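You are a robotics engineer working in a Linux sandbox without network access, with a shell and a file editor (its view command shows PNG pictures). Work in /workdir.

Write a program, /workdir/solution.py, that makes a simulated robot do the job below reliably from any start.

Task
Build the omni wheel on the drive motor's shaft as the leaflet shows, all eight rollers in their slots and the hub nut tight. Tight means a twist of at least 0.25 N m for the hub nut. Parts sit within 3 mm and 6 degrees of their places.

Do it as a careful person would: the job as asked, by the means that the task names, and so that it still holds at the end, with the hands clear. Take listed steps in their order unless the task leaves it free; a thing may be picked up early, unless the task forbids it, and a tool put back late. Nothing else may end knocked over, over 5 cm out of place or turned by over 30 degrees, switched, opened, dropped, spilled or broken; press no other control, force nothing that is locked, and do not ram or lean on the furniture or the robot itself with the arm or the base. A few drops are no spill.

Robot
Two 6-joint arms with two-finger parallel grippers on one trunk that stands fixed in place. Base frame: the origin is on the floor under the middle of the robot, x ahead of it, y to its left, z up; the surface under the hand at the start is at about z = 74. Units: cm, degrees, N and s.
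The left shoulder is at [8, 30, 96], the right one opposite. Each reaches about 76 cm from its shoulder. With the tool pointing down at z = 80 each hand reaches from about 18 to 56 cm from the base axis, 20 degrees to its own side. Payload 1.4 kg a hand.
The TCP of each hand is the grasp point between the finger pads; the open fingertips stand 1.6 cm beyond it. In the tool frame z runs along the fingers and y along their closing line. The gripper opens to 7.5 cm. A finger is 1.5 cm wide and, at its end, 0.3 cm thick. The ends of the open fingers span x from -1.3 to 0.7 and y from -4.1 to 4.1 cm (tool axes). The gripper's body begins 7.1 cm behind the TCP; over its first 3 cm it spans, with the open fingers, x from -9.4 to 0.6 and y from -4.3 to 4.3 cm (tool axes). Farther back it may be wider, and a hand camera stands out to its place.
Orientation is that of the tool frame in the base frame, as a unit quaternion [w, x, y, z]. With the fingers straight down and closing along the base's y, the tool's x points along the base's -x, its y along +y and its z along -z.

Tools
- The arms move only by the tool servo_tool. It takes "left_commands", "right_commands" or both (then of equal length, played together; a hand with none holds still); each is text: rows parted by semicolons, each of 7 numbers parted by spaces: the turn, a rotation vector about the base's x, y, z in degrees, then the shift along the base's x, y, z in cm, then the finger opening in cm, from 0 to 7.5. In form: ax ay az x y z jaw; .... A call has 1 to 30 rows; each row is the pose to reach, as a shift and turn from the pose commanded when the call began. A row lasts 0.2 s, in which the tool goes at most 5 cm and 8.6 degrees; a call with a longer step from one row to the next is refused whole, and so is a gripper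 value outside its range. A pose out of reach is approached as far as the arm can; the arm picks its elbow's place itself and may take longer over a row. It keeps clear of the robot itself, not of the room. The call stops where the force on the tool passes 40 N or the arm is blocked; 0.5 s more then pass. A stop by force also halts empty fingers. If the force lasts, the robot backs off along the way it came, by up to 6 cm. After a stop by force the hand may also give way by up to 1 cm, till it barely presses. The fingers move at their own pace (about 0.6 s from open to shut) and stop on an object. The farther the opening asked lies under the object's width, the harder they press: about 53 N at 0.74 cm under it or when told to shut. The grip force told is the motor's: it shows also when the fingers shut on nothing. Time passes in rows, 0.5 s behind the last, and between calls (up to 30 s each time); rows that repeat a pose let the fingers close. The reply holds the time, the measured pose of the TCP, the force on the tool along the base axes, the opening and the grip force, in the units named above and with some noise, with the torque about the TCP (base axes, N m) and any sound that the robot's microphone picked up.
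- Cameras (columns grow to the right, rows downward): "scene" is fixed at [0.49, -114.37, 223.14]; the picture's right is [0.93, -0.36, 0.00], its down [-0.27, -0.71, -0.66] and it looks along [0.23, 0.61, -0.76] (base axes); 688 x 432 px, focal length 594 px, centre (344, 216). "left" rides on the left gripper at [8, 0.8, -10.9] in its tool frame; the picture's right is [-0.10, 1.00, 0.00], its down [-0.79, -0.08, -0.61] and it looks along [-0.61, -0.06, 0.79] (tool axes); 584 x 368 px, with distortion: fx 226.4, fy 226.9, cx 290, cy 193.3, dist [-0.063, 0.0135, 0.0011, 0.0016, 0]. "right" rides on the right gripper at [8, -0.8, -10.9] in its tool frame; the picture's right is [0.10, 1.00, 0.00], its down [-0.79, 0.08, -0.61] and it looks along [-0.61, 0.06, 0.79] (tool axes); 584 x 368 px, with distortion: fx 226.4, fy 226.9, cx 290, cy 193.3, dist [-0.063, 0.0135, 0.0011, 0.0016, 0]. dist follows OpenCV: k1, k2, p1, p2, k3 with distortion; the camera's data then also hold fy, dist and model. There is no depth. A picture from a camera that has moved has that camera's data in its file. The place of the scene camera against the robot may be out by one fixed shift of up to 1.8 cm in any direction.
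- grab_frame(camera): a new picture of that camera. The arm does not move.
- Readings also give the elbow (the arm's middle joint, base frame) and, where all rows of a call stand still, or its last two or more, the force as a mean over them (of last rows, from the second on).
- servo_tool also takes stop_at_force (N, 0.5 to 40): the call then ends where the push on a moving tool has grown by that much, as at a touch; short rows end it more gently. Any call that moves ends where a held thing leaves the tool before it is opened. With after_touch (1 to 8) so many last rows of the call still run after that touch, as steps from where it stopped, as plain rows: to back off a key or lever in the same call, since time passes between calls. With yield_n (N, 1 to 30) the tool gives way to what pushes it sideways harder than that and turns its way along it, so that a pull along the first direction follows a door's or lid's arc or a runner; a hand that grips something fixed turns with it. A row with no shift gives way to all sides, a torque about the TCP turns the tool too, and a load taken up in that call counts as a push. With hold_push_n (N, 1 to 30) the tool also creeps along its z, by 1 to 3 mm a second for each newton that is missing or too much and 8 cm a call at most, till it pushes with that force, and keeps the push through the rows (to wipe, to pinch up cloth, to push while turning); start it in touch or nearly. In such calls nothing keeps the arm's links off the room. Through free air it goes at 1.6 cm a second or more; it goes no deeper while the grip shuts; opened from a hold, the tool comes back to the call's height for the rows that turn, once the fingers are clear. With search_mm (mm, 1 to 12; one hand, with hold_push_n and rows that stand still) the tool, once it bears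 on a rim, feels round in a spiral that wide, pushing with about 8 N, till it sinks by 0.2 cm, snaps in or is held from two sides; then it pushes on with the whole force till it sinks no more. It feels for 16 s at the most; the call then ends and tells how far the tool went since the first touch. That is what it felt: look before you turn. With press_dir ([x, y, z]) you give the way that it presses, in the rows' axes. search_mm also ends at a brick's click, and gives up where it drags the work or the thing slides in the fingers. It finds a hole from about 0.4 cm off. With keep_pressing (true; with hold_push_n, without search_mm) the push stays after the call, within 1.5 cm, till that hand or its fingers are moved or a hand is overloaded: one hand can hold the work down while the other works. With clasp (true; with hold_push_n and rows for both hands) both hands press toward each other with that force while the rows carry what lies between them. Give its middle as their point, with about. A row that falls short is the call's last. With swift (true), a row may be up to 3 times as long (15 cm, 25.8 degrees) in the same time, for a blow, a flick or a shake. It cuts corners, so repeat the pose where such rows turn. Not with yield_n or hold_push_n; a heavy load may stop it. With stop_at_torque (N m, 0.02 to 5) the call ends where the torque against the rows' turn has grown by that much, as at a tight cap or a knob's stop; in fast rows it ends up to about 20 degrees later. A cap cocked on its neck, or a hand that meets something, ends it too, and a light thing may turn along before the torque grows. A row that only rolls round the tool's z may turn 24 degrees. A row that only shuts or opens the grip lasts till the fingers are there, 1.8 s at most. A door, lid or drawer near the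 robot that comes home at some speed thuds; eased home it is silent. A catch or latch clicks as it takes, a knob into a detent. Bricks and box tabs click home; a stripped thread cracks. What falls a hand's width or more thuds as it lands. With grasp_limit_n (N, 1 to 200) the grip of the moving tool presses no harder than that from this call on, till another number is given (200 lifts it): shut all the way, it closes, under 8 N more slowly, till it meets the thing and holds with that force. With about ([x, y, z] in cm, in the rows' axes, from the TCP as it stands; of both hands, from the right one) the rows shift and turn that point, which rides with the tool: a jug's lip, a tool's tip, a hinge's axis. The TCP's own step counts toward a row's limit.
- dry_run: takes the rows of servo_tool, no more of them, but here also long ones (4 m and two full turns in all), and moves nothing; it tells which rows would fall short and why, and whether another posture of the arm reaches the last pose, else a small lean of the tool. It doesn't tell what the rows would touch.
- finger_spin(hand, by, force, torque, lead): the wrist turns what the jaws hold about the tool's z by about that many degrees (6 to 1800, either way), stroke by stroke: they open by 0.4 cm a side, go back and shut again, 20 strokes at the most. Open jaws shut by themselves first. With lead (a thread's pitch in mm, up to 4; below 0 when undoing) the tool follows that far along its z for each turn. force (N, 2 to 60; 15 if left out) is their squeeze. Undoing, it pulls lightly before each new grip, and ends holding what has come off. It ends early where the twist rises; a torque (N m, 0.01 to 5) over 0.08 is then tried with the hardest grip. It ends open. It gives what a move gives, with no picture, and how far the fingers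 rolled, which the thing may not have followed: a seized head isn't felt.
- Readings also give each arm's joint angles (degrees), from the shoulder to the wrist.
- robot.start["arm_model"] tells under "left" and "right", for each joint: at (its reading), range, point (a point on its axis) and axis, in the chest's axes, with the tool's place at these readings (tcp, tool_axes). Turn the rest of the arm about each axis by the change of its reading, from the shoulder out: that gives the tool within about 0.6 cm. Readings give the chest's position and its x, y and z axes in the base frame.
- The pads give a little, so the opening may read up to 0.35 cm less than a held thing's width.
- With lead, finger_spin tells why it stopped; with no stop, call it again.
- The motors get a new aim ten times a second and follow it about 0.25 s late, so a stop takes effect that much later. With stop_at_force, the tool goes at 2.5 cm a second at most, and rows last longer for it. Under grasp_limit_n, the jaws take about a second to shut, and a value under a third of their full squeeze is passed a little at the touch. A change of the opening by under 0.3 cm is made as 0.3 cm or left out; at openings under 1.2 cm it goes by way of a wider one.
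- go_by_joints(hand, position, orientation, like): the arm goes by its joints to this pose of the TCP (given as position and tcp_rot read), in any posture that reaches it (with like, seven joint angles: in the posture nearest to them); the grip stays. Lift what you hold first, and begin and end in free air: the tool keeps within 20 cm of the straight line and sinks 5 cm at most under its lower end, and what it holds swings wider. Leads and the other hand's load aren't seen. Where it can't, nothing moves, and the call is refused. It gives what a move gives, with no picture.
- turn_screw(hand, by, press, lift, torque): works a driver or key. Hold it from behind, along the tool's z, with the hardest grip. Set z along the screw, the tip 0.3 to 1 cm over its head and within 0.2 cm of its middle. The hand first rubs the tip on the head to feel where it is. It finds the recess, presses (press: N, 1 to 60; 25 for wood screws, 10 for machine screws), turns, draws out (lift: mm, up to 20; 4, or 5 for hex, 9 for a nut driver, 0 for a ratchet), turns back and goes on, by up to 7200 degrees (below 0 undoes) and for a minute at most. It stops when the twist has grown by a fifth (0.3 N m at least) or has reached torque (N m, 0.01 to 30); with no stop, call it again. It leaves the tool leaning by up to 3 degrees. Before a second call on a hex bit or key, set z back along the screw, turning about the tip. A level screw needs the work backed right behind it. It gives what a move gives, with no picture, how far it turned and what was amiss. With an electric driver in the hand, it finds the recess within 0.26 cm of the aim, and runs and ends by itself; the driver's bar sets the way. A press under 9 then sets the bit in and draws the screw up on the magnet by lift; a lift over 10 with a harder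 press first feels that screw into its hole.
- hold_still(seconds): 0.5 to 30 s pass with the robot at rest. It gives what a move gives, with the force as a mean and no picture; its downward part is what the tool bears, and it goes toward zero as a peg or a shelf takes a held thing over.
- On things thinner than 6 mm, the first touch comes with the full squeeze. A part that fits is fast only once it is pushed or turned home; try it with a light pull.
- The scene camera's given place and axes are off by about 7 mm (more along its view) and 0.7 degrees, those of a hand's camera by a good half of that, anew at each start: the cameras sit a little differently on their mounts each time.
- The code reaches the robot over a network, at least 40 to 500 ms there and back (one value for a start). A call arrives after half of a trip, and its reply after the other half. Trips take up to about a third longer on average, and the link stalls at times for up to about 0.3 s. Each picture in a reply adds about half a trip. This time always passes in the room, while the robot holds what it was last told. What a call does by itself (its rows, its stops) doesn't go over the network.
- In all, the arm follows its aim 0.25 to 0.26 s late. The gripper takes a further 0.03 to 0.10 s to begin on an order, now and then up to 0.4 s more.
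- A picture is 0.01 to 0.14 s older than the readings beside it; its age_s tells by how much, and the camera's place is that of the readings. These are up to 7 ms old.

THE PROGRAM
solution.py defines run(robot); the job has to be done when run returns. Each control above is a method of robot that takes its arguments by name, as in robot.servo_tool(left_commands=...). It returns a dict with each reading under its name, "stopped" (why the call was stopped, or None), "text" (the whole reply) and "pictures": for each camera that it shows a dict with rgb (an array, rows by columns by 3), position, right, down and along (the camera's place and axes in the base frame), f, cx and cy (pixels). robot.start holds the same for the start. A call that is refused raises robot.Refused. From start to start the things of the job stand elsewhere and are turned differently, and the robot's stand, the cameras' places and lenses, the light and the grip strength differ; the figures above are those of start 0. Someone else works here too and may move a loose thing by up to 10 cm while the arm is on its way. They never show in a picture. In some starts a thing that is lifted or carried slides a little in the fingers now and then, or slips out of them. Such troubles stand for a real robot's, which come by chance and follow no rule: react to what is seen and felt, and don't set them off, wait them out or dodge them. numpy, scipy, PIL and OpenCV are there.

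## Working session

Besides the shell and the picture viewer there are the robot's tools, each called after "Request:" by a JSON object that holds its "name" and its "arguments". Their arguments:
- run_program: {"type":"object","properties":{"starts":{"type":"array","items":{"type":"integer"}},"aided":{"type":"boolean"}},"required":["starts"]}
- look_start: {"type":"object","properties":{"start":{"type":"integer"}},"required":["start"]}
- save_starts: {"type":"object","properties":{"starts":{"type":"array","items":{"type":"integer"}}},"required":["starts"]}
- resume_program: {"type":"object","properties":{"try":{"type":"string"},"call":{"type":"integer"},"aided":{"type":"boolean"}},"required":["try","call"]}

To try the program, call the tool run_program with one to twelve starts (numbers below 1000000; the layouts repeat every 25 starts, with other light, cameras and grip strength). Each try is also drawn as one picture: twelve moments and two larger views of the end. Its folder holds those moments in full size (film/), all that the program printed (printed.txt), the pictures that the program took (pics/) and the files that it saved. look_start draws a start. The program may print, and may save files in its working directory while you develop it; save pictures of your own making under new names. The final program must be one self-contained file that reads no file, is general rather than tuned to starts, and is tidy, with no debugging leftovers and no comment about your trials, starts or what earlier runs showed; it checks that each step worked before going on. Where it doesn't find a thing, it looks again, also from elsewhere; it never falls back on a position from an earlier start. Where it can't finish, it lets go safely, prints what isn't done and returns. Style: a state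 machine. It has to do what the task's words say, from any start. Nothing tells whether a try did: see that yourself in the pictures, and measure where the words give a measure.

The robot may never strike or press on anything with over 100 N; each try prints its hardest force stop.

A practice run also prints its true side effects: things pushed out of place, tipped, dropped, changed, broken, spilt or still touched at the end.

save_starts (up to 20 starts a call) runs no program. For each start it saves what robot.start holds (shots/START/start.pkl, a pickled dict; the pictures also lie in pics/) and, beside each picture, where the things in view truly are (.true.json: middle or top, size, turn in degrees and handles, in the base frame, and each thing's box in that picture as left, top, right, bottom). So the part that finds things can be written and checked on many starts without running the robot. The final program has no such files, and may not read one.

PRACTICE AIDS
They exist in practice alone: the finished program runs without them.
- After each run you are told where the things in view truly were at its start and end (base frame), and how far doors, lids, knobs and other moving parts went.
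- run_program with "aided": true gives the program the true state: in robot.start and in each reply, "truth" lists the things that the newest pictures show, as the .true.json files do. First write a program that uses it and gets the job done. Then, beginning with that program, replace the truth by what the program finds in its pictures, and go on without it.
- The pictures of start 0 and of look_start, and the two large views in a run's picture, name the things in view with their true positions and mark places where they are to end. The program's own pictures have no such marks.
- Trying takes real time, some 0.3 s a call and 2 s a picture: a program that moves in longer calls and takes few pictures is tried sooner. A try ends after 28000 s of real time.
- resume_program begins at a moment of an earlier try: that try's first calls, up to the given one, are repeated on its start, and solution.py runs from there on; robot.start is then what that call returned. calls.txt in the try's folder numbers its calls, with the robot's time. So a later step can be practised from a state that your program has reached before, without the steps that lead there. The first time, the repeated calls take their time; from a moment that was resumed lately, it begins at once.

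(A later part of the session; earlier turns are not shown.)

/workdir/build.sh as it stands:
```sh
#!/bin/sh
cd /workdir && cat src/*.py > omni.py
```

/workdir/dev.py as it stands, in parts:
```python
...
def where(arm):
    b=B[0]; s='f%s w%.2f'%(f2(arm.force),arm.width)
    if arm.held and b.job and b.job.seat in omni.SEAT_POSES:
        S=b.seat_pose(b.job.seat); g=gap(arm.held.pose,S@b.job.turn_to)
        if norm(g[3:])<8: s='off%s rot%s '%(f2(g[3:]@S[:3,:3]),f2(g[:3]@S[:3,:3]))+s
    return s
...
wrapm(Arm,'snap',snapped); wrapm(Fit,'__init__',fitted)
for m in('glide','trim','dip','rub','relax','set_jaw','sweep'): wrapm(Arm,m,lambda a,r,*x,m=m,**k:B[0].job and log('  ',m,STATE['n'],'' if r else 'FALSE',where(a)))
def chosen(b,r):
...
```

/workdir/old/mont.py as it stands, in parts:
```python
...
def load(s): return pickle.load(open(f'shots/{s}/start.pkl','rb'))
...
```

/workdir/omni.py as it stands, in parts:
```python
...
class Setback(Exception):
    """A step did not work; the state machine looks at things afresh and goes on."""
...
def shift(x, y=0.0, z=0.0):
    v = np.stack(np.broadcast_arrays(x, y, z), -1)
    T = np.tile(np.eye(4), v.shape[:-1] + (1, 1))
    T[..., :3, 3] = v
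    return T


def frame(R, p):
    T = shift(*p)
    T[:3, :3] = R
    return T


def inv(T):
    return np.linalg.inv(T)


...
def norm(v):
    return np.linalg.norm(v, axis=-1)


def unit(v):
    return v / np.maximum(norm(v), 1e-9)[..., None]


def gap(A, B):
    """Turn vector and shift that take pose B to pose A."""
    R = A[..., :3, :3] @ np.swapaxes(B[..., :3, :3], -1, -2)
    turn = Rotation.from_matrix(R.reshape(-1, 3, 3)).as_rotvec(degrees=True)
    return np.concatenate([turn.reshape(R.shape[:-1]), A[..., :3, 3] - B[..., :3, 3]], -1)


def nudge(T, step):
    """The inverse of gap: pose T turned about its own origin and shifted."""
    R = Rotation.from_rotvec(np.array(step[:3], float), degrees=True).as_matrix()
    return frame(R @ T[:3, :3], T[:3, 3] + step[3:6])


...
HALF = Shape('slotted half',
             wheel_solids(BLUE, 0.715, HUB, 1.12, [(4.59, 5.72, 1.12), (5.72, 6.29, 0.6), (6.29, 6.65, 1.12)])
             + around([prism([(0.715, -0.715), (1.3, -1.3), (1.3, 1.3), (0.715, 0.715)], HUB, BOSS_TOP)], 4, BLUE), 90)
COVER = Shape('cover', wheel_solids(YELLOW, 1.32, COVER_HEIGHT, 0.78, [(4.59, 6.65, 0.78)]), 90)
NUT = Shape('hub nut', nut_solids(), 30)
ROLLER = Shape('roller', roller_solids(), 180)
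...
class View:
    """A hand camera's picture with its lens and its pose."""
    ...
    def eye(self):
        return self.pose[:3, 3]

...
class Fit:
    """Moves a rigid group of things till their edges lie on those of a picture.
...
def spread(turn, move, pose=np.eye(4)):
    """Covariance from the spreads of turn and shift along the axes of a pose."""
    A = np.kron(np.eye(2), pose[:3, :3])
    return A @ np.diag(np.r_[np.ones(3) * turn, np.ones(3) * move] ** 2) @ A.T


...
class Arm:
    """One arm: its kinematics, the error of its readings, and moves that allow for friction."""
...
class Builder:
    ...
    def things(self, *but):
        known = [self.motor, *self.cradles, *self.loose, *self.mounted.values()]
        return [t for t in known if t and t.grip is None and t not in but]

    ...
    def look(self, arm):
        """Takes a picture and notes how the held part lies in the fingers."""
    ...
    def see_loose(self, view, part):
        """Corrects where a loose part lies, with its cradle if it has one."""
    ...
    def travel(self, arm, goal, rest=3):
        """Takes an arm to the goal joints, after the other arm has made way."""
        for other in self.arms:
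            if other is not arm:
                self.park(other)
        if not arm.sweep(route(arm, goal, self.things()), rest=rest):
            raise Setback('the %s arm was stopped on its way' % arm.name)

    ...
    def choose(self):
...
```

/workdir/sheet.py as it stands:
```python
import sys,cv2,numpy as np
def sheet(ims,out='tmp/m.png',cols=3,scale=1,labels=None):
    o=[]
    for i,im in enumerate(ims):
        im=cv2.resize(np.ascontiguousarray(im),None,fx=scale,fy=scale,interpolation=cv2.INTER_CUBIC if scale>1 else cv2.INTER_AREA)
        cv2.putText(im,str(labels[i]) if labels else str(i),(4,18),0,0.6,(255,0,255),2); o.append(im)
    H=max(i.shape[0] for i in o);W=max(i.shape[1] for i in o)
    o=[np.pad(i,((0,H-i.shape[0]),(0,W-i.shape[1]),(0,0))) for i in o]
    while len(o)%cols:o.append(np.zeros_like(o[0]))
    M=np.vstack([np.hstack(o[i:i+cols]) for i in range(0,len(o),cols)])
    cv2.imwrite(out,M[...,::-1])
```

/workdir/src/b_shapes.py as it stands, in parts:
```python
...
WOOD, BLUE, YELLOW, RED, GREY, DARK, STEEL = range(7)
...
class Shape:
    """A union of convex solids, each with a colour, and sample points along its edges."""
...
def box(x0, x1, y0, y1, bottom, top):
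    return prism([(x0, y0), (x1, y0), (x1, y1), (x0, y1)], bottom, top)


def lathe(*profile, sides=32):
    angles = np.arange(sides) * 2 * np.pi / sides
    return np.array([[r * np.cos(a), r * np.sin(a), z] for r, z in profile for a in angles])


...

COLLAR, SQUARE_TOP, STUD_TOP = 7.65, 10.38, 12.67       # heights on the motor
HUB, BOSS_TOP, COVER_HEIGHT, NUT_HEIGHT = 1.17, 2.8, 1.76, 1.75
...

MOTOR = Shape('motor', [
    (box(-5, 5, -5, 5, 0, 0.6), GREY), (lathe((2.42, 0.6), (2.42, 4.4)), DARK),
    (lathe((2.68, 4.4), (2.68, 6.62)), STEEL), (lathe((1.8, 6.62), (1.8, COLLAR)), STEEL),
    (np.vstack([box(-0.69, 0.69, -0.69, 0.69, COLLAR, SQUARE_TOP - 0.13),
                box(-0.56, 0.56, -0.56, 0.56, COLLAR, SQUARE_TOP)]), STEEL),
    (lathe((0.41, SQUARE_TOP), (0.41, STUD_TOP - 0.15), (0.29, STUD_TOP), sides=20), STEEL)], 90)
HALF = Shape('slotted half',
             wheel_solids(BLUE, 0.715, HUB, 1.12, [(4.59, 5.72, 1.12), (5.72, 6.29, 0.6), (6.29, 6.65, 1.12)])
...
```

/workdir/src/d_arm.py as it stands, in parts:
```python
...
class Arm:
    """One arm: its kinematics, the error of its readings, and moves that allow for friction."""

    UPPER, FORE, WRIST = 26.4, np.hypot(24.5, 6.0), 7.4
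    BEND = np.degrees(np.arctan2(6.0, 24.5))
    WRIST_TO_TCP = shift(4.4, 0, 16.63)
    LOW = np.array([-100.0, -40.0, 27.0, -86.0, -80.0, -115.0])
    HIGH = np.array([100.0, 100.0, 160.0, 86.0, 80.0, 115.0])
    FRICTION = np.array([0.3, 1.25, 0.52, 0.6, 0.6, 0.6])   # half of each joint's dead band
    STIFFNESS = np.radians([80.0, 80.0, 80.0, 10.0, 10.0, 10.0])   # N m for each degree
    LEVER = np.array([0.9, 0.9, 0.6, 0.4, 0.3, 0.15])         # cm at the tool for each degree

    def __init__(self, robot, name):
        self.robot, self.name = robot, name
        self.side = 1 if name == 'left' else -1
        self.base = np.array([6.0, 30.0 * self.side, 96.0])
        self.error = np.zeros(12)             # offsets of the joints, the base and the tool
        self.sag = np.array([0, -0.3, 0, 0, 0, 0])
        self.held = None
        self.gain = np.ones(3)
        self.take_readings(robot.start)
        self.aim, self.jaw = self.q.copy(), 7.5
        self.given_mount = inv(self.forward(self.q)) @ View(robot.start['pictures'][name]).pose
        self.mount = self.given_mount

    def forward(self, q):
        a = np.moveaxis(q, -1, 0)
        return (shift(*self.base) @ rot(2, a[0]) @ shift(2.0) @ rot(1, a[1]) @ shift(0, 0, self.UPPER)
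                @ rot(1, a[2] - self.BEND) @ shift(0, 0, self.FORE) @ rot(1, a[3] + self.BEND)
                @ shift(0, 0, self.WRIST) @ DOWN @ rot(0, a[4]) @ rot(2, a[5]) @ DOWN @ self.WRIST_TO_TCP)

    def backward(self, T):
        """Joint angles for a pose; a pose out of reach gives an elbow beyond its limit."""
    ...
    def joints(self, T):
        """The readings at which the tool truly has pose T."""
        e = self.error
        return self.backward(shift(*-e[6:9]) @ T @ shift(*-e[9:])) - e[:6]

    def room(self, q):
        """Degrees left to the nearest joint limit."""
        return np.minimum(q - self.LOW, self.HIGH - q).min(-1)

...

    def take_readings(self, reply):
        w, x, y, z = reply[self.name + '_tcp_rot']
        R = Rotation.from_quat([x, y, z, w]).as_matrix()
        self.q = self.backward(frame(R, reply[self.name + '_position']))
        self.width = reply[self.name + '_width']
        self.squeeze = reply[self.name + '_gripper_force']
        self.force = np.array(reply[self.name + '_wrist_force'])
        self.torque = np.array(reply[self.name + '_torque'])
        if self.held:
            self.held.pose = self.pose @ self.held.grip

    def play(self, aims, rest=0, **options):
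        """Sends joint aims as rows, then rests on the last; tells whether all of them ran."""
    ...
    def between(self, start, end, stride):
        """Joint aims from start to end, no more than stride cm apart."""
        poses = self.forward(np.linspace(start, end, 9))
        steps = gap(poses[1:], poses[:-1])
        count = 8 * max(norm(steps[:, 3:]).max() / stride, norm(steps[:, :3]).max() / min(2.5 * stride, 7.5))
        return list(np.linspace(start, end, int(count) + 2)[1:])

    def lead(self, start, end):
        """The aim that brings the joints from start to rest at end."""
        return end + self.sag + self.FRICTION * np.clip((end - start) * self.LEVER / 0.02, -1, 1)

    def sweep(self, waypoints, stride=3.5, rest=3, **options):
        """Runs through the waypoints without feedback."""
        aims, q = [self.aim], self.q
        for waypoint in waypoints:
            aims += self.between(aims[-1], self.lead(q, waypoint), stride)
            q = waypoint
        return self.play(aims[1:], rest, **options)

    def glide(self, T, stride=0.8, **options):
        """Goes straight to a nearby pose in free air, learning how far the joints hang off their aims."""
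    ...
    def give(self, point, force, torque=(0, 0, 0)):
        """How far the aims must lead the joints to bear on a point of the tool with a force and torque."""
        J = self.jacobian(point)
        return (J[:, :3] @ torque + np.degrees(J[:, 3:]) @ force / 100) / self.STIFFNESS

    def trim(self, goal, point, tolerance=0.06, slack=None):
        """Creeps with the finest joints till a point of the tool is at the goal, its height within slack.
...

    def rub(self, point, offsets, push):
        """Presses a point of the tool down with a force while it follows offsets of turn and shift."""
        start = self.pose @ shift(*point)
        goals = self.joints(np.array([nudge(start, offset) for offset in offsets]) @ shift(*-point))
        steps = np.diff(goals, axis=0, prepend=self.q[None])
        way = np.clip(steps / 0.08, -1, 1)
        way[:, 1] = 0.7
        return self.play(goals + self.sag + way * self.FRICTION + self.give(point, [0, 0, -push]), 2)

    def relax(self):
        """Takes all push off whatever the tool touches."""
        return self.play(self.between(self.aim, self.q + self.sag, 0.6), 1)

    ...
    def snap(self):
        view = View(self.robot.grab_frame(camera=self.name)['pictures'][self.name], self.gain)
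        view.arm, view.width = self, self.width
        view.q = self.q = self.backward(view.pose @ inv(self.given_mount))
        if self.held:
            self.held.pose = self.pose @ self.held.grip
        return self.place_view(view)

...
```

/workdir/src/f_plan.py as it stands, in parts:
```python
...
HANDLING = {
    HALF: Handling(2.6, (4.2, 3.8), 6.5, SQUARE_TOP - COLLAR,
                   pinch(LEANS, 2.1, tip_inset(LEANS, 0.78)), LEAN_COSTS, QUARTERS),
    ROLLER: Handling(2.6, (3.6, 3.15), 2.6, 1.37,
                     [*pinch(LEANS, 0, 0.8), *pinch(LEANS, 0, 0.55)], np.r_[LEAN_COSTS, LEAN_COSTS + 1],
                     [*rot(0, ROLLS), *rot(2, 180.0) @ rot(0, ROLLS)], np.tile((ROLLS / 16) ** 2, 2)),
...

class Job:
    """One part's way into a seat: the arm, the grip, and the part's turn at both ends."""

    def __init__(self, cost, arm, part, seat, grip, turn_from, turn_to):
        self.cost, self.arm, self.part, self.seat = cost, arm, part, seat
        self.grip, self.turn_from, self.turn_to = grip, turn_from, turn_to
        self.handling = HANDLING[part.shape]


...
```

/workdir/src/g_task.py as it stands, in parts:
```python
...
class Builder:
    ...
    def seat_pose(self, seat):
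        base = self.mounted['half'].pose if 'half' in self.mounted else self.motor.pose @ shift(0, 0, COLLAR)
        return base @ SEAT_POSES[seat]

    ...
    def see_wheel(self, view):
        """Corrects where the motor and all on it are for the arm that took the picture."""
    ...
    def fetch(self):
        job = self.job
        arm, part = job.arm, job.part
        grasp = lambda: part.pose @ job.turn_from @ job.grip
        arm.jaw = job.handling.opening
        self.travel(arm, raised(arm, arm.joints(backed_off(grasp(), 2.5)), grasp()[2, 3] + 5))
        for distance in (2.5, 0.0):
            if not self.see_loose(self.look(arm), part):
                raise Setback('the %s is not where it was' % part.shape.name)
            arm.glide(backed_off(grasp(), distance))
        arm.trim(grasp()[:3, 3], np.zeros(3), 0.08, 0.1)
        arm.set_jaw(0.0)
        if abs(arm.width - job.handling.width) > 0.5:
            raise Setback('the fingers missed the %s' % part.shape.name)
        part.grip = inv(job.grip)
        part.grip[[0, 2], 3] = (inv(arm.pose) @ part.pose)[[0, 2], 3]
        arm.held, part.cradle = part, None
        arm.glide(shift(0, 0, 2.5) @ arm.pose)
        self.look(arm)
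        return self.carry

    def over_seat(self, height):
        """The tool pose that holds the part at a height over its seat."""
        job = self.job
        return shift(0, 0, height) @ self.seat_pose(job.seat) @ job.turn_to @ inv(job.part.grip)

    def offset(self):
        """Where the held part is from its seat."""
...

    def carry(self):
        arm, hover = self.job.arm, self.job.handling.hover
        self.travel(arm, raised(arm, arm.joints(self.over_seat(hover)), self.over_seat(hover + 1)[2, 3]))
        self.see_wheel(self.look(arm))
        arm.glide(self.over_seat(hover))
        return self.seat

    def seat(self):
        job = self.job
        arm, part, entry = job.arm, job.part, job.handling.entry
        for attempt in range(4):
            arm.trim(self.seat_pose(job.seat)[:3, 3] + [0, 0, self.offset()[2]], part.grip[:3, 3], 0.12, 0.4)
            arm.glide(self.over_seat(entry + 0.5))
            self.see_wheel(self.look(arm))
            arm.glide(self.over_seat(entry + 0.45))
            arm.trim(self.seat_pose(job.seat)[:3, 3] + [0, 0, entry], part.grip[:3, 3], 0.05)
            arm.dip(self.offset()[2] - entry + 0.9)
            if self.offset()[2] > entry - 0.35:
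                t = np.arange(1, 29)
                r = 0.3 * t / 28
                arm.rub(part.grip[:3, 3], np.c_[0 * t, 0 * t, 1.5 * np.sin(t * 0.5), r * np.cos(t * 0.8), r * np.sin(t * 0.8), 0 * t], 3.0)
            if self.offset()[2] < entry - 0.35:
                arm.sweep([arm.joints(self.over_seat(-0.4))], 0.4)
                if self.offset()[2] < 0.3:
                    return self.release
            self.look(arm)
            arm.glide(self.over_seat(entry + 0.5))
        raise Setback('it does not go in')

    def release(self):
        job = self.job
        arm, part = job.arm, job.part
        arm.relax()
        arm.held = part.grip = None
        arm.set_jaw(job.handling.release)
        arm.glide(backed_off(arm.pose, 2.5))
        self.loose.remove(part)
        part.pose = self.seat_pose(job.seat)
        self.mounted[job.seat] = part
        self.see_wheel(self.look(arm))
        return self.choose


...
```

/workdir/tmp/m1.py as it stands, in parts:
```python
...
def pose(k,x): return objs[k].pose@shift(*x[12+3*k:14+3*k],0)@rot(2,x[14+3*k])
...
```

```bash
cd /workdir; python - <<'E'
import re
s=open('src/b_shapes.py').read()
s=s.replace("COLLAR, SQUARE_TOP, STUD_TOP = 7.65, 10.38, 12.67 ","COLLAR, SQUARE_TOP, STUD_TOP = 7.8, 10.38, 12.6 ")
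a=s.index("MOTOR = Shape"); b=s.index("HALF = Shape")
s=s[:a]+'''MOTOR = Shape('motor', [
    (box(-4.93, 4.93, -4.93, 4.93, 0, 0.8), GREY), (lathe((2.44, 0.8), (2.44, 4.58)), DARK),
    (lathe((2.7, 4.58), (2.7, 6.6)), STEEL), (lathe((1.77, 6.6), (1.77, COLLAR)), STEEL),
    (np.vstack([box(-0.7, 0.7, -0.7, 0.7, COLLAR, SQUARE_TOP - 0.15),
                box(-0.56, 0.56, -0.56, 0.56, COLLAR, SQUARE_TOP)]), STEEL),
    (lathe((0.4, SQUARE_TOP), (0.4, STUD_TOP - 0.12), (0.29, STUD_TOP), sides=20), STEEL)], 90)
'''+s[b:]
open('src/b_shapes.py','w').write(s)
E
sh build.sh; cat > solution.py <<'E'
import sys
sys.path.insert(0,'/workdir')
import dev
from dev import *
def body(b):
    b.choose(); job=b.job; arm,part=job.arm,job.part
    g=part.pose@job.turn_from@job.grip; arm.jaw=7.5
    b.travel(arm,arm.joints(shift(0,0,4.5)@g)); b.see_loose(b.look(arm),part)
    D=[]
    for j in range(6):
        a0=arm.aim.copy(); st=[.2,.4,.3,.4,.4,.4][j]
        for k in [*range(1,7),*range(5,-7,-1),*range(-5,1)]:
            arm.play([a0+np.eye(6)[j]*k*st],2); v=arm.snap()
            f=Fit(v,[part],b.things(part),part.pose,spread(2,.5),(5,3,2,2))
            D.append((j,arm.aim.copy(),arm.q.copy(),arm.pose,f.pose,f.information))
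    pickle.dump(D,open('bl.pkl','wb'))
def run(robot): dev.run(robot,'/workdir/runs/015_start6/s0041_choose.pkl',body)
E
```

```text
(no output)
```

Request:
{"name": "resume_program", "arguments": {"try": "015_start6", "call": 41}}

```text
start 6: the program ran to its end; ended at 293 s after 290 calls; force stops 0; side effects: none; picture: runs/018_start6/film.png
truly, at the start (base frame, cm): slotted wheel half middle [30.8, 22.7, 75.4], turned -97.0 degrees; wheel cover middle [34.2, 4.1, 74.9], turned -54.0 degrees; roller middle [34.2, 48.7, 76.1], turned -103.0 degrees; roller middle [38.7, 47.7, 76.1], turned -103.0 degrees; roller middle [43.2, 46.7, 76.1], turned -103.0 degrees; roller middle [47.6, 45.7, 76.1], turned -103.0 degrees; roller middle [42.9, -27.2, 76.1], turned -77.0 degrees; roller middle [47.4, -26.2, 76.1], turned -77.0 degrees; roller middle [51.9, -25.2, 76.1], turned -77.0 degrees; roller middle [56.4, -24.2, 76.1], turned -77.0 degrees; hub nut middle [49.6, -7.4, 74.9], turned -131.0 degrees; roller cradle middle [49.7, -25.7, 75.1], turned -77.0 degrees; roller cradle middle [41.0, 47.2, 75.1], turned -103.0 degrees; parts board middle [39.7, -71.0, 74.8], turned -90.0 degrees; tape measure middle [83.0, -32.0, 77.3], turned -65.0 degrees
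truly, at the end (base frame, cm): slotted wheel half middle [30.8, 22.7, 75.4], turned -97.0 degrees; roller middle [34.2, 48.7, 76.1], turned -103.0 degrees; roller middle [38.7, 47.7, 76.1], turned -103.0 degrees; roller middle [43.2, 46.7, 76.1], turned -103.0 degrees; roller middle [47.6, 45.7, 76.1], turned -103.0 degrees; roller middle [42.9, -27.2, 76.1], turned -77.0 degrees; roller middle [47.4, -26.2, 76.1], turned -77.0 degrees; roller middle [51.9, -25.2, 76.1], turned -77.0 degrees; roller middle [56.4, -24.2, 76.1], turned -77.0 degrees; hub nut middle [49.6, -7.4, 74.9], turned -131.0 degrees; roller cradle middle [41.0, 47.2, 75.1], turned -103.0 degrees; link middle [34.0, -71.0, 75.9], turned -90.0 degrees; parts board middle [39.7, -71.0, 74.8], turned -90.0 degrees; roller cradle middle [49.7, -25.7, 75.1], turned -77.0 degrees
mounted [] real 140 s
```

```bash
cd /workdir; cat > tmp/bl.py <<'E'
import sys; sys.path.insert(0,'/workdir')
from dbg import *
D=pickle.load(open('runs/018_start6/bl.pkl','rb'))
class R: start=pickle.load(open('runs/015_start6/calls.pkl','rb'))[0][2]
a=Arm(R,'left')
try:
    import matplotlib; matplotlib.use('Agg'); import matplotlib.pyplot as plt
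except Exception as e: plt=None
P0=D[0][4]
for j in range(6):
    rows=[d for d in D if d[0]==j]; o=[]
    for _,aim,q,T,P,I in rows:
        dq=gap(a.forward(q+np.eye(6)[j]*.01)@inv(a.forward(q))@P,P)/.01
        o.append((aim[j],q[j],-(dq@I@gap(P,rows[0][4]))/(dq@I@dq)))
    o=np.array(o); print('joint',j); print(' aim ',o[:,0]-o[0,0]); print(' q   ',o[:,1]-o[0,1]); print(' link-q',o[:,2])
    print('  others',np.ptp([d[2] for d in rows],axis=0))
E
python tmp/bl.py
```

```text
joint 0
 aim  [ 0.   0.2  0.4  0.6  0.8  1.   0.8  0.6  0.4  0.2  0.  -0.2 -0.4 -0.6 -0.8 -1.  -1.2 -1.4 -1.2 -1.  -0.8 -0.6 -0.4 -0.2]
 q    [ 0.    0.07  0.24  0.36  0.54  0.67  0.67  0.57  0.5   0.39  0.33  0.09 -0.26 -0.58 -0.73 -0.77 -1.02 -1.23 -1.19 -1.06 -0.88 -0.88 -0.61 -0.6 ]
 link-q [-0.   -0.07 -0.18 -0.18 -0.1  -0.1  -0.08  0.02  0.11  0.23  0.23  0.21  0.23  0.29  0.24  0.26  0.2   0.26  0.21  0.07 -0.09 -0.09 -0.1  -0.1 ]
  others [1.91 0.19 0.32 0.14 0.18 0.4 ]
joint 1
 aim  [ 0.   0.4  0.8  1.2  1.6  2.   1.6  1.2  0.8  0.4  0.  -0.4 -0.8 -1.2 -1.6 -2.  -2.4 -2.8 -2.4 -2.  -1.6 -1.2 -0.8 -0.4]
 q    [ 0.   -0.    0.27  0.58  1.41  1.82  1.79  1.8   1.75  1.62  1.58  1.05  0.89  0.35 -0.23 -0.69 -1.14 -1.55 -1.54 -1.52 -1.52 -1.43 -1.26 -0.88]
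 link-q [-0.    0.04  0.06 -0.01 -0.01 -0.06  0.01 -0.02 -0.01  0.02 -0.02  0.    0.    0.07  0.1   0.06  0.08  0.14  0.06  0.09 -0.05  0.01 -0.01 -0.02]
  others [0.27 3.37 0.14 0.28 0.06 0.11]
joint 2
 aim  [ 0.   0.3  0.6  0.9  1.2  1.5  1.2  0.9  0.6  0.3  0.  -0.3 -0.6 -0.9 -1.2 -1.5 -1.8 -2.1 -1.8 -1.5 -1.2 -0.9 -0.6 -0.3]
 q    [ 0.    0.03  0.34  0.86  1.4   1.42  1.46  1.46  1.47  1.43  1.02  0.71  0.37  0.05 -0.35 -0.67 -0.76 -0.92 -0.93 -0.93 -0.93 -0.91 -0.68 -0.5 ]
 link-q [-0.   -0.08 -0.07 -0.06 -0.04 -0.04 -0.1  -0.06 -0.02 -0.06  0.02  0.01 -0.01  0.   -0.02 -0.02  0.05  0.04  0.04  0.03  0.01  0.03 -0.   -0.02]
  others [0.35 0.5  2.4  0.25 0.07 0.12]
joint 3
 aim  [ 0.   0.4  0.8  1.2  1.6  2.   1.6  1.2  0.8  0.4  0.  -0.4 -0.8 -1.2 -1.6 -2.  -2.4 -2.8 -2.4 -2.  -1.6 -1.2 -0.8 -0.4]
 q    [ 0.    0.22  0.61  0.59  1.15  1.81  1.75  1.72  1.53  1.33  0.41  0.41 -0.2  -0.35 -1.02 -1.23 -1.32 -2.01 -2.11 -2.07 -1.9  -1.88 -1.17 -0.65]
 link-q [-0.   -0.08 -0.12 -0.12 -0.14 -0.13 -0.05 -0.03  0.11  0.11  0.11  0.12  0.07  0.09  0.12  0.13  0.13  0.13  0.12  0.08  0.04  0.03 -0.05 -0.08]
  others [0.18 0.17 0.37 3.92 0.06 0.13]
joint 4
 aim  [ 0.   0.4  0.8  1.2  1.6  2.   1.6  1.2  0.8  0.4  0.  -0.4 -0.8 -1.2 -1.6 -2.  -2.4 -2.8 -2.4 -2.  -1.6 -1.2 -0.8 -0.4]
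 q    [ 0.    0.03  0.79  0.8   1.36  1.86  1.84  1.81  1.77  1.72  1.4   0.9   0.6   0.13 -0.19 -0.66 -1.1  -1.39 -1.39 -1.33 -1.25 -1.21 -1.09 -0.53]
 link-q [-0.   -0.18 -0.06 -0.17 -0.05 -0.04  0.04  0.14  0.08  0.17  0.19  0.04  0.19  0.04  0.22  0.15  0.03  0.15 -0.06 -0.1  -0.15 -0.15 -0.06 -0.07]
  others [0.26 0.13 0.11 0.26 3.25 0.12]
joint 5
 aim  [ 0.   0.4  0.8  1.2  1.6  2.   1.6  1.2  0.8  0.4  0.  -0.4 -0.8 -1.2 -1.6 -2.  -2.4 -2.8 -2.4 -2.  -1.6 -1.2 -0.8 -0.4]
 q    [ 0.    0.07  0.58  1.12  1.28  1.76  1.73  1.73  1.69  1.18  0.99  0.47 -0.08 -0.15 -0.77 -1.32 -1.32 -1.91 -1.91 -1.83 -1.55 -1.17 -1.1  -0.22]
 link-q [-0.   -0.14 -0.14 -0.1  -0.04 -0.2  -0.15 -0.08  0.23 -0.13 -0.22  0.11 -0.14 -0.07 -0.13 -0.12 -0.13  0.05  0.04  0.12  0.1   0.04 -0.1   0.03]
  others [0.29 0.11 0.16 0.15 0.3  3.67]
```

```bash
cd /workdir; python - <<'E'
s=open('src/d_arm.py').read()
s=s.replace("""    FRICTION = np.array([0.3, 1.25, 0.52, 0.6, 0.6, 0.6])   # half of each joint's dead band
""","""    BACKLASH = np.array([0.17, 0, 0, 0.12, 0.12, 0.12])       # how far a link trails its motor
    FRICTION = np.array([0.45, 1.25, 0.52, 0.72, 0.72, 0.72])   # how far a link trails its aim
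""")
s=s.replace("""        self.gain = np.ones(3)
        self.take_readings(robot.start)
        self.aim, self.jaw = self.q.copy(), 7.5
        self.given_mount = inv(self.forward(self.q)) @ View(robot.start['pictures'][name]).pose
""","""        self.gain = np.ones(3)
        self.q = self.aim = self.backward(self.read_pose(robot.start))
        self.jaw = 7.5
        self.take_readings(robot.start)
        self.given_mount = inv(self.read_pose(robot.start)) @ View(robot.start['pictures'][name]).pose
""")
s=s.replace("""    def take_readings(self, reply):
        w, x, y, z = reply[self.name + '_tcp_rot']
        R = Rotation.from_quat([x, y, z, w]).as_matrix()
        self.q = self.backward(frame(R, reply[self.name + '_position']))
        self.width""","""    def read_pose(self, reply):
        w, x, y, z = reply[self.name + '_tcp_rot']
        return frame(Rotation.from_quat([x, y, z, w]).as_matrix(), reply[self.name + '_position'])

    def follow_motors(self, pose):
        \"\"\"Updates the links' angles from the tool pose that the motors tell.\"\"\"
        motors = self.backward(pose)
        self.q = np.clip(self.q, motors - self.BACKLASH, motors + self.BACKLASH)
        if self.held:
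            self.held.pose = self.pose @ self.held.grip

    def take_readings(self, reply):
        self.follow_motors(self.read_pose(reply))
        self.width""")
s=s.replace("""        self.torque = np.array(reply[self.name + '_torque'])
        if self.held:
            self.held.pose = self.pose @ self.held.grip
""","""        self.torque = np.array(reply[self.name + '_torque'])
""")
s=s.replace("""        aims, q = [self.aim], self.q
        for waypoint in waypoints:
            aims += self.between(aims[-1], self.lead(q, waypoint), stride)
            q = waypoint
        return self.play(aims[1:], rest, **options)
""","""        aims, legs = [self.aim], list(zip([self.q] + waypoints, waypoints))
        for start, end in legs:
            aims += self.between(aims[-1], self.lead(start, end), stride)
        done = self.play(aims[1:], rest, **options)
        for start, end in legs:
            self.q = np.where(np.abs(end - start) > 0.8, self.motors - np.sign(end - start) * self.BACKLASH, self.q)
        return done
""")
s=s.replace("""        motors = self.backward(pose)
        self.q = np.clip(self.q, motors - self.BACKLASH, motors + self.BACKLASH)""","""        self.motors = self.backward(pose)
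        self.q = np.clip(self.q, self.motors - self.BACKLASH, self.motors + self.BACKLASH)""")
a=s.index("    def rub("); b=s.index("    def relax(")
s=s[:a]+'''    def bear(self, point, steps, rows=4):
        """Goes through steps of a tool pose and a force, with which a point of the tool bears on what it meets."""
        aims, q, last = [self.aim], self.q, np.zeros(6)
        for T, force in steps:
            goal, push = self.joints(T), self.give(point, force)
            way = np.clip((goal - q) / 0.15 + push / 0.3, -1, 1)
            aim = goal + self.sag + way * self.FRICTION + push
            aims += self.between(aims[-1], aim, 0.45)
            q = goal
        return self.play(aims[1:], 3)

'''+s[b:]
s=s.replace("""        view.arm, view.width = self, self.width
        view.q = self.q = self.backward(view.pose @ inv(self.given_mount))
        if self.held:
            self.held.pose = self.pose @ self.held.grip
""","""        self.follow_motors(view.pose @ inv(self.given_mount))
        view.arm, view.q, view.width = self, self.q, self.width
""")
open('src/d_arm.py','w').write(s)

s=open('src/g_task.py').read()
a=s.index("    def seat(self):"); b=s.index("    def release(self):")
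s=s[:a]+'''    def align(self, height, slant, aside, tolerance):
        """Brings the held part to a height over its seat by sight, slanted and set aside along its slope."""
        arm, part = self.job.arm, self.job.part
        arm.glide(self.over_seat(height, slant, aside))
        for _ in range(4):
            self.see_wheel(self.look(arm))
            goal = self.over_seat(height, slant, aside) @ part.grip
            miss = gap(goal, part.pose)
            if norm(miss[3:5]) < tolerance and abs(miss[5]) < 0.25 and norm(miss[:3]) < 1.5:
                return True
            if norm(miss[3:]) > 0.35 or norm(miss[:3]) > 1.2:
                arm.glide(self.over_seat(height, slant, aside))
            arm.trim(goal[:3, 3], part.grip[:3, 3], 0.6 * tolerance, 0.12)
        return False

    def seat(self):
        job = self.job
        arm, part, way = job.arm, job.part, job.handling
        for attempt in range(4):
            if part.shape is HALF and self.offset()[2] > STUD_TOP - COLLAR:
                self.align(STUD_TOP - COLLAR + 0.5, 0, 0, 0.12)
            self.align(way.entry + 0.65, way.slant, way.aside, 0.1)
            point, down = part.grip[:3, 3], np.array([0, 0, -1.0])
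            drag = -np.sign(way.aside) * job.slope
            arm.bear(point, [(self.over_seat(way.entry, way.slant, way.aside), 1.5 * down)])
            arm.bear(point, [(self.over_seat(way.entry, way.slant), 1.5 * down + way.drag * drag)])
            if self.offset()[2] < way.entry - 0.15:
                arm.bear(point, [(self.over_seat(way.entry - 0.4), 2 * down + drag), (self.over_seat(0), way.push * down)])
                self.look(arm)
                if self.offset()[2] < 0.3:
                    return self.release
            arm.relax()
        raise Setback('it does not go in')

'''+s[b:]
s=s.replace('''    def over_seat(self, height):
        """The tool pose that holds the part at a height over its seat."""
        job = self.job
        return shift(0, 0, height) @ self.seat_pose(job.seat) @ job.turn_to @ inv(job.part.grip)
''','''    def over_seat(self, height, slant=0.0, aside=0.0):
        """The tool pose that holds the part at a height over its seat, slanted down its slope and set aside."""
        job = self.job
        step = np.r_[np.cross([0, 0, 1], job.slope) * slant, job.slope * aside + [0, 0, height]]
        return nudge(self.seat_pose(job.seat) @ job.turn_to, step) @ inv(job.part.grip)
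''')
s=s.replace('''        arm, hover = self.job.arm, self.job.handling.hover
''','''        job = self.job
        arm, hover = job.arm, job.handling.hover
        slopes = job.handling.slopes @ self.seat_pose(job.seat)[:3, :3].T
        rooms = []
        for job.slope in slopes:
            rooms.append(arm.room(arm.joints(self.over_seat(job.handling.entry + 0.6, job.handling.slant))))
        job.slope = slopes[np.argmax(rooms)]
''')
s=s.replace("""        self.see_wheel(self.look(arm))
        arm.glide(self.over_seat(hover))
        return self.seat""","""        self.see_wheel(self.look(arm))
        arm.glide(self.over_seat(hover))
        return self.seat""")
s=s.replace("job.seat) @ job.turn_to, step)","job.seat) @ job.turn_to, step)")
open('src/g_task.py','w').write(s)

s=open('src/f_plan.py').read()
s=s.replace("""class Job:""","""DIAGONALS = unit(np.array([(1, 1, 0), (1, -1, 0), (-1, 1, 0), (-1, -1, 0)], float))
for shape, slopes, slant, aside, drag, push in ((HALF, DIAGONALS, 5, 0.17, 3.0, 6), (COVER, DIAGONALS, 5, 0.3, 3.0, 6), (NUT, DIAGONALS, 4, 0.15, 2.0, 4),
                                   (ROLLER, np.array([(1.0, 0, 0), (-1, 0, 0)]), 7, -0.12, 1.5, 2)):
    h = HANDLING[shape]
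    h.slopes, h.slant, h.aside, h.drag, h.push = slopes, slant, aside, drag, push


class Job:""")
s=s.replace("self.handling = HANDLING[part.shape]\n","self.handling, self.slope = HANDLING[part.shape], np.zeros(3)\n")
open('src/f_plan.py','w').write(s)
s=open('dev.py').read()
s=s.replace("'dip','rub',","'dip','bear',")
open('dev.py','w').write(s)
E
sh build.sh; cat > solution.py <<'E'
import sys
sys.path.insert(0,'/workdir')
import dev
def run(robot): dev.run(robot)
E
```

```text
(no output)
```

Request:
{"name": "run_program", "arguments": {"starts": [6], "aided": true}}

```text
start 6: the program ran to its end; ended at 830 s after 499 calls; force stops 0; side effects: none; picture: runs/019_start6/film.png
truly, at the start (base frame, cm): slotted wheel half middle [30.8, 22.7, 75.4], turned -97.0 degrees; wheel cover middle [34.2, 4.1, 74.9], turned -54.0 degrees; roller middle [34.2, 48.7, 76.1], turned -103.0 degrees; roller middle [38.7, 47.7, 76.1], turned -103.0 degrees; roller middle [43.2, 46.7, 76.1], turned -103.0 degrees; roller middle [47.6, 45.7, 76.1], turned -103.0 degrees; roller middle [42.9, -27.2, 76.1], turned -77.0 degrees; roller middle [47.4, -26.2, 76.1], turned -77.0 degrees; roller middle [51.9, -25.2, 76.1], turned -77.0 degrees; roller middle [56.4, -24.2, 76.1], turned -77.0 degrees; hub nut middle [49.6, -7.4, 74.9], turned -131.0 degrees; roller cradle middle [49.7, -25.7, 75.1], turned -77.0 degrees; roller cradle middle [41.0, 47.2, 75.1], turned -103.0 degrees; parts board middle [39.7, -71.0, 74.8], turned -90.0 degrees; tape measure middle [83.0, -32.0, 77.3], turned -65.0 degrees
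truly, at the end (base frame, cm): slotted wheel half middle [44.5, 15.0, 83.2], turned 179.0 degrees; wheel cover middle [44.5, 15.0, 83.9], turned -91.0 degrees; roller middle [40.3, 19.4, 82.6], turned -136.0 degrees; roller middle [44.6, 21.0, 82.6], turned 179.0 degrees; roller middle [48.8, 19.2, 82.6], turned 134.0 degrees; roller middle [50.5, 14.9, 82.6], turned 89.0 degrees; roller middle [48.6, 10.7, 82.6], turned 44.0 degrees; roller middle [44.4, 9.0, 82.6], turned 179.0 degrees; roller middle [38.5, 15.2, 82.6], turned -91.0 degrees; roller middle [40.2, 10.9, 82.6], turned 134.0 degrees; hub nut middle [49.6, -7.4, 74.9], turned -131.0 degrees; roller cradle middle [49.5, -25.8, 75.1], turned -77.0 degrees; wheel leaflet middle [76.8, 9.1, 87.3], turned -88.0 degrees; link middle [34.0, -71.0, 75.9], turned -90.0 degrees; parts board middle [39.7, -71.0, 74.8], turned -90.0 degrees; tape measure middle [83.0, -32.0, 77.3], turned -65.0 degrees
setback@499 the hub nut is not where it was
Traceback (most recent call last):
  File "/workdir/dev.py", line 93, in run
    b=B[0]=Builder(r); b.run()
                       ~~~~~^^
  File "/workdir/omni.py", line 974, in run
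    state = state()
  File "/workdir/dev.py", line 31, in g
    r=f(self,*a,**k); after(self,r,*a,**k); return r
  File "/workdir/omni.py", line 1117, in fetch
    raise Setback('the %s is not where it was' % part.shape.name)
omni.Setback: the hub nut is not where it was

mounted ['half', 0, 1, 2, 3, 5, 4, 6, 7, 'cover'] real 433 s
```

```bash
cd /workdir; sed -n '1,105p' runs/019_start6/dev.txt | cut -c1-120; echo ...; tail -48 runs/019_start6/dev.txt | head -38 | cut -c1-120
```

```text
SURVEY @0 t=0
  motor [43.94 14.60 74.00] -1.2
  cradle [48.34 -26.66 74.00] 102.0
  cradle [40.85 46.91 74.00] 76.0
  slotted half [30.20 22.57 74.00] 81.9
  cover [33.35 3.90 74.00] 35.2
  hub nut [48.39 -7.58 74.00] 0.5
 err [-0.63 0.17 0.82 -0.95 -0.15 -2.43 -0.35 0.04 0.33 -0.06 0.03 -0.31] [0.23 -0.04 0.55]
 err [-1.31 2.85 -1.97 5.19 0.07 2.04 0.35 -0.04 0.42 0.08 0.02 -0.47] [0.08 0.23 -0.43]
CHOOSE @41 t=86
 job left slotted half [30.20 22.57 74.00] -> half cost 0.0 lean 15 tilts 0 0
FETCH @41 t=86
   sweep 42  f[0.70 -0.50 0.50] w4.22
   truth [30.8, 22.7, 75.4] yaw -97.0 tilt 0
   fit 43 slotted half q0.87 n305 b-0.02 [-0.46 0.94 -0.18 -0.27 -0.20 0.12]
   glide 44  f[-0.10 -0.40 0.90] w4.22
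   truth [30.8, 22.7, 75.4] yaw -97.0 tilt 0
   fit 45 slotted half q0.93 n316 b-0.03 [0.01 -0.09 -0.01 0.10 0.04 0.02]
   glide 46  f[-0.20 0.30 1.20] w4.22
   trim 48  f[0.30 -0.50 0.50] w4.22
   set_jaw 49  f[-0.10 -0.60 3.20] w2.52
   glide 50  f[0.20 0.50 -1.40] w2.52
   truth [30.7, 22.7, 78.0] yaw -97.0 tilt 0
   fit 51 slotted half q0.94 n313 b0.05 [-0.08 0.06 -0.49 -0.00 0.11 -0.01]
CARRY @51 t=100
   sweep 52  off[0.21 0.34 7.55] rot[0.35 -0.62 0.91] f[-0.30 -0.60 0.10] w2.52
   truth [44.5, 15.1, 90.7] yaw -180.0 tilt 1
   fit 53 slotted half q0.82 n312 b-0.08 [-0.06 -0.01 -0.09 -0.01 -0.03 0.02]
   fit 53 motor q0.75 n96 b0.06 [-0.26 -0.25 0.29 0.08 0.19 0.09]
   glide 54  off[-0.02 -0.13 6.31] rot[0.02 0.08 -0.14] f[-0.10 -0.50 0.20] w2.52
SEAT @54 t=107
   glide 55  off[-0.08 -0.13 5.34] rot[-0.02 -0.02 -0.18] f[0.10 -1.00 0.60] w2.52
   truth [44.4, 14.9, 88.6] yaw 180.0 tilt 1
   fit 56 slotted half q0.85 n311 b-0.11 [-0.02 0.16 -0.01 -0.00 0.00 -0.00]
   fit 56 motor q0.76 n81 b-0.14 [0.12 -0.04 0.02 -0.11 -0.02 0.02]
   glide 57  off[-0.07 0.11 3.21] rot[-3.29 -3.53 -0.33] f[2.10 -1.60 -0.10] w2.52
   truth [44.3, 15.3, 86.4] yaw -180.0 tilt 6
   fit 58 slotted half q0.88 n310 b-0.11 [0.01 -0.07 -0.02 0.00 -0.00 -0.00]
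   fit 58 motor q0.76 n89 b-0.30 [-0.13 -0.45 -0.38 0.04 -0.08 0.16]
   bear 59  off[-0.11 0.19 2.40] rot[-3.34 -3.50 0.03] f[1.30 -1.10 0.20] w2.52
   bear 60  off[0.06 -0.20 2.44] rot[-4.21 -3.80 0.34] f[-2.80 2.60 0.40] w2.52
   relax 61  off[0.09 -0.20 2.48] rot[-4.21 -3.87 0.35] f[-0.20 0.00 0.20] w2.52
   glide 62  off[-0.02 -0.00 3.12] rot[-3.76 -3.90 0.05] f[0.30 -0.30 -1.80] w2.52
   truth [44.2, 15.2, 86.4] yaw -180.0 tilt 6
   fit 63 slotted half q0.87 n314 b-0.10 [-0.03 0.06 -0.00 -0.00 -0.00 -0.00]
   fit 63 motor q0.75 n88 b-0.11 [-0.00 -0.20 -0.15 0.15 -0.11 -0.01]
   bear 64  off[-0.28 0.29 2.36] rot[-3.09 -2.94 -0.08] f[-1.30 0.00 3.20] w2.52
   bear 65  off[0.07 -0.09 2.50] rot[-3.59 -3.76 0.00] f[-4.10 4.20 0.70] w2.52
   relax 66  off[0.12 -0.11 2.52] rot[-3.60 -3.77 0.00] f[-0.60 -0.70 -0.20] w2.52
   glide 67  off[-0.17 0.00 3.21] rot[-3.38 -3.18 0.01] f[0.90 0.50 -1.50] w2.52
   truth [44.2, 15.1, 86.5] yaw 180.0 tilt 6
   fit 68 slotted half q0.88 n312 b-0.09 [0.04 -0.01 0.05 -0.00 0.00 0.00]
   fit 68 motor q0.75 n87 b-0.19 [-0.07 0.08 0.08 -0.02 -0.03 -0.00]
   trim 75 FALSE off[-0.02 0.11 3.42] rot[-3.38 -3.92 0.13] f[1.50 -1.40 -0.80] w2.52
   truth [44.4, 15.1, 86.8] yaw -180.0 tilt 6
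   fit 76 slotted half q0.85 n308 b-0.07 [-0.06 -0.10 0.02 0.00 -0.00 0.00]
   fit 76 motor q0.77 n90 b-0.25 [0.08 -0.01 0.03 -0.12 0.12 0.00]
   trim 81  off[-0.12 0.09 3.20] rot[-3.42 -3.76 0.15] f[1.60 -1.10 -0.10] w2.52
   truth [44.2, 15.2, 86.6] yaw -180.0 tilt 6
   fit 82 slotted half q0.86 n311 b-0.09 [0.03 0.08 0.01 -0.00 0.00 -0.00]
   fit 82 motor q0.75 n89 b-0.10 [0.00 -0.01 0.07 0.11 0.00 -0.04]
   bear 83  off[-0.27 0.19 2.39] rot[-3.27 -3.12 0.08] f[-0.40 -0.20 2.10] w2.52
   bear 84  off[0.02 -0.14 2.18] rot[-3.88 -3.04 0.07] f[-2.90 3.30 -1.30] w2.52
   bear 85  off[-0.01 0.18 -0.21] rot[0.18 0.69 0.25] f[0.50 0.30 7.60] w2.52
   truth [44.5, 15.0, 83.2] yaw -180.0 tilt 1
   fit 86 slotted half q0.90 n317 b-0.05 [0.01 -0.02 0.02 0.00 0.00 -0.00]
RELEASE @86 t=155
   relax 87  off[0.05 0.16 -0.08] rot[0.12 0.50 0.28] f[0.40 -0.50 0.50] w2.52
   set_jaw 88  f[0.20 -0.40 -0.30] w3.84
   glide 89  f[0.60 0.80 -1.20] w3.84
   truth [44.5, 15.0, 83.2] yaw -180.0 tilt 0 off[0.00 0.00 0.00]
   fit 90 slotted half q0.92 n314 b-0.05 [-0.07 1.30 0.20 0.12 0.10 -0.07]
CHOOSE @90 t=161
 job left roller [47.54 45.24 76.10] -> 0 cost 0.0 lean 15 tilts 0 3
FETCH @90 t=161
   sweep 91  f[0.90 0.50 1.20] w3.54
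   truth [47.6, 45.7, 76.1] yaw -103.0 tilt 15 off[30.70 2.90 -6.55]
   fit 92 cradle q0.83 n272 b-0.46 [-0.09 0.62 0.12 -0.14 -0.05 0.10]
   glide 93  f[-0.20 1.00 0.30] w3.54
   truth [47.6, 45.7, 76.1] yaw -103.0 tilt 15 off[30.70 2.90 -6.55]
   fit 94 cradle q0.83 n284 b-0.45 [0.04 0.01 0.05 -0.05 0.03 -0.02]
   glide 95  f[-0.20 0.00 0.40] w3.54
   trim 101  f[-1.40 -0.90 0.00] w3.54
   set_jaw 102  f[-1.90 -0.30 0.50] w2.41
   glide 103  f[0.20 1.10 -2.10] w2.41
   truth [47.6, 45.6, 78.4] yaw -103.0 tilt 15 off[30.60 2.90 -4.25]
   fit 104 roller q1.00 n29 b-0.21 [-1.63 0.43 0.53 0.03 0.15 0.17]
CARRY @104 t=192
   sweep 105  off[0.41 -0.22 4.08] rot[-0.85 -0.60 0.61] f[-1.50 -0.20 -0.30] w2.41
   truth [50.7, 15.3, 86.7] yaw 91.0 tilt 19 off[0.30 -0.20 4.05]
   fit 106 roller q0.96 n27 b-0.29 [-0.18 0.00 0.16 0.00 -0.02 -0.01]
   fit 106 slotted half q0.66 n266 b-0.07 [0.09 -0.30 0.28 0.09 -0.02 -0.15]
   glide 107  off[0.05 -0.20 2.91] rot[-0.72 0.11 0.21] f[0.40 1.00 0.70] w2.41
SEAT @107 t=201
   glide 108  off[-0.02 -0.02 1.68] rot[0.34 6.38 -0.07] f[3.10 -0.70 -0.30] w2.41
   truth [50.7, 15.0, 84.2] yaw 90.0 tilt 21 off[0.00 -0.20 1.55]
   fit 109 roller q1.00 n27 b-0.27 [-0.20 -0.01 -0.16 -0.01 -0.04 -0.02]
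   fit 109 slotted half q0.62 n260 b-0.04 [0.04 -0.22 -0.09 -0.03 -0.07 0.10]
   glide 110  off[0.04 -0.11 1.91] rot[0.10 6.84 0.54] f[2.40 -0.50 -0.50] w2.41
   trim 117 FALSE off[-0.22 -0.03 1.97] rot[0.02 7.21 0.36] f[1.80 -0.70 -0.60] w2.41
   truth [50.6, 14.8, 84.6] yaw 91.0 tilt 21 off[-0.20 -0.10 1.95]
   fit 118 roller q1.00 n29 b-0.21 [0.11 -0.01 -0.04 0.00 0.01 -0.00]
   fit 118 slotted half q0.64 n270 b0.04 [0.03 0.06 -0.05 -0.04 0.02 -0.02]
   trim 120  off[-0.13 -0.03 1.98] rot[0.14 7.08 0.49] f[3.40 -0.90 -0.50] w2.41
   truth [50.5, 14.8, 84.6] yaw 91.0 tilt 21 off[-0.20 0.00 1.95]
...
   fit 479 cover q0.96 n305 b0.30 [0.09 0.13 0.03 -0.03 0.00 0.01]
   fit 479 slotted half q0.74 n277 b0.04 [-0.60 0.11 0.04 -0.11 0.01 0.15]
   glide 480  off[-0.00 -0.16 5.38] rot[0.19 -0.33 -0.21] f[0.70 0.20 -1.20] w5.07
SEAT @480 t=792
   glide 481  off[-0.30 0.36 2.28] rot[-3.27 -3.51 -0.12] f[1.50 -1.20 -0.10] w5.07
   truth [44.2, 15.2, 86.0] yaw -93.0 tilt 5 off[-0.31 0.19 2.15]
   fit 482 cover q0.95 n298 b0.39 [-0.05 -0.08 0.01 0.01 -0.00 -0.01]
   fit 482 slotted half q0.77 n263 b-0.11 [0.16 -0.15 0.27 -0.02 0.24 0.09]
   bear 483  off[-0.49 0.24 1.54] rot[-3.50 -3.03 -0.07] f[-1.90 -0.20 3.20] w5.07
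   bear 484  off[0.09 -0.11 1.17] rot[-3.95 -3.61 0.36] f[-3.10 3.50 -0.10] w5.07
   bear 485  off[0.12 0.08 0.45] rot[-0.38 -0.31 0.48] f[-1.70 1.00 9.70] w5.07
   truth [44.5, 15.0, 84.5] yaw -92.0 tilt 1 off[0.00 0.00 0.55]
   fit 486 cover q0.88 n270 b0.41 [-0.05 0.05 -0.06 -0.01 -0.00 0.01]
   relax 487  off[0.13 0.04 0.56] rot[-0.55 -0.37 0.60] f[0.90 0.80 2.60] w5.07
   glide 488  off[-0.26 0.25 2.24] rot[-3.33 -3.74 -0.06] f[2.10 -0.70 -1.10] w5.07
   truth [44.2, 15.3, 86.1] yaw -92.0 tilt 5 off[-0.31 0.29 2.25]
   fit 489 cover q0.95 n295 b0.41 [0.02 -0.11 0.09 0.01 0.00 -0.01]
   fit 489 slotted half q0.79 n265 b-0.05 [-0.04 -0.11 0.87 0.06 0.00 -0.01]
   bear 490  off[-0.37 0.29 1.55] rot[-3.39 -3.03 -0.05] f[-0.60 1.00 4.10] w5.07
   bear 491  off[0.04 -0.13 1.21] rot[-4.32 -3.55 0.51] f[-3.50 3.10 -0.90] w5.07
   bear 492  off[0.05 0.21 -0.14] rot[0.20 0.12 0.30] f[-0.20 -1.50 10.00] w5.07
   truth [44.5, 15.0, 83.9] yaw -91.0 tilt 0 off[-0.00 0.00 0.05]
   fit 493 cover q0.92 n238 b0.26 [-0.00 0.31 -0.06 -0.03 0.00 0.03]
RELEASE @493 t=820
   relax 494  off[0.08 0.18 0.04] rot[0.15 0.28 0.22] f[-0.10 -0.40 1.40] w5.07
   set_jaw 495  f[0.30 0.00 0.50] w6.15
   glide 496  f[-0.50 0.00 -1.10] w6.15
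   truth [44.5, 15.0, 83.9] yaw -91.0 tilt 0 off[-0.00 0.00 0.05]
   fit 497 slotted half q0.84 n550 b0.08 [0.04 0.30 0.07 0.05 0.15 0.04]
CHOOSE @497 t=826
 job left hub nut [48.39 -7.58 74.00] -> nut cost 0.2 lean 25 tilts 0 0
FETCH @497 t=826
   sweep 498  f[-0.30 -0.10 0.00] w6.15
   truth [49.6, -7.4, 74.9] yaw -131.0 tilt 0 off[5.49 -22.31 -10.71]
   fit 499 hub nut q0.46 n52 b-0.20 [0.16 0.46 1.40 0.92 -0.35 -0.24]
** SETBACK 499 the hub nut is not where it was
Traceback (most recent call last):
  File "/workdir/dev.py", line 93, in run
```

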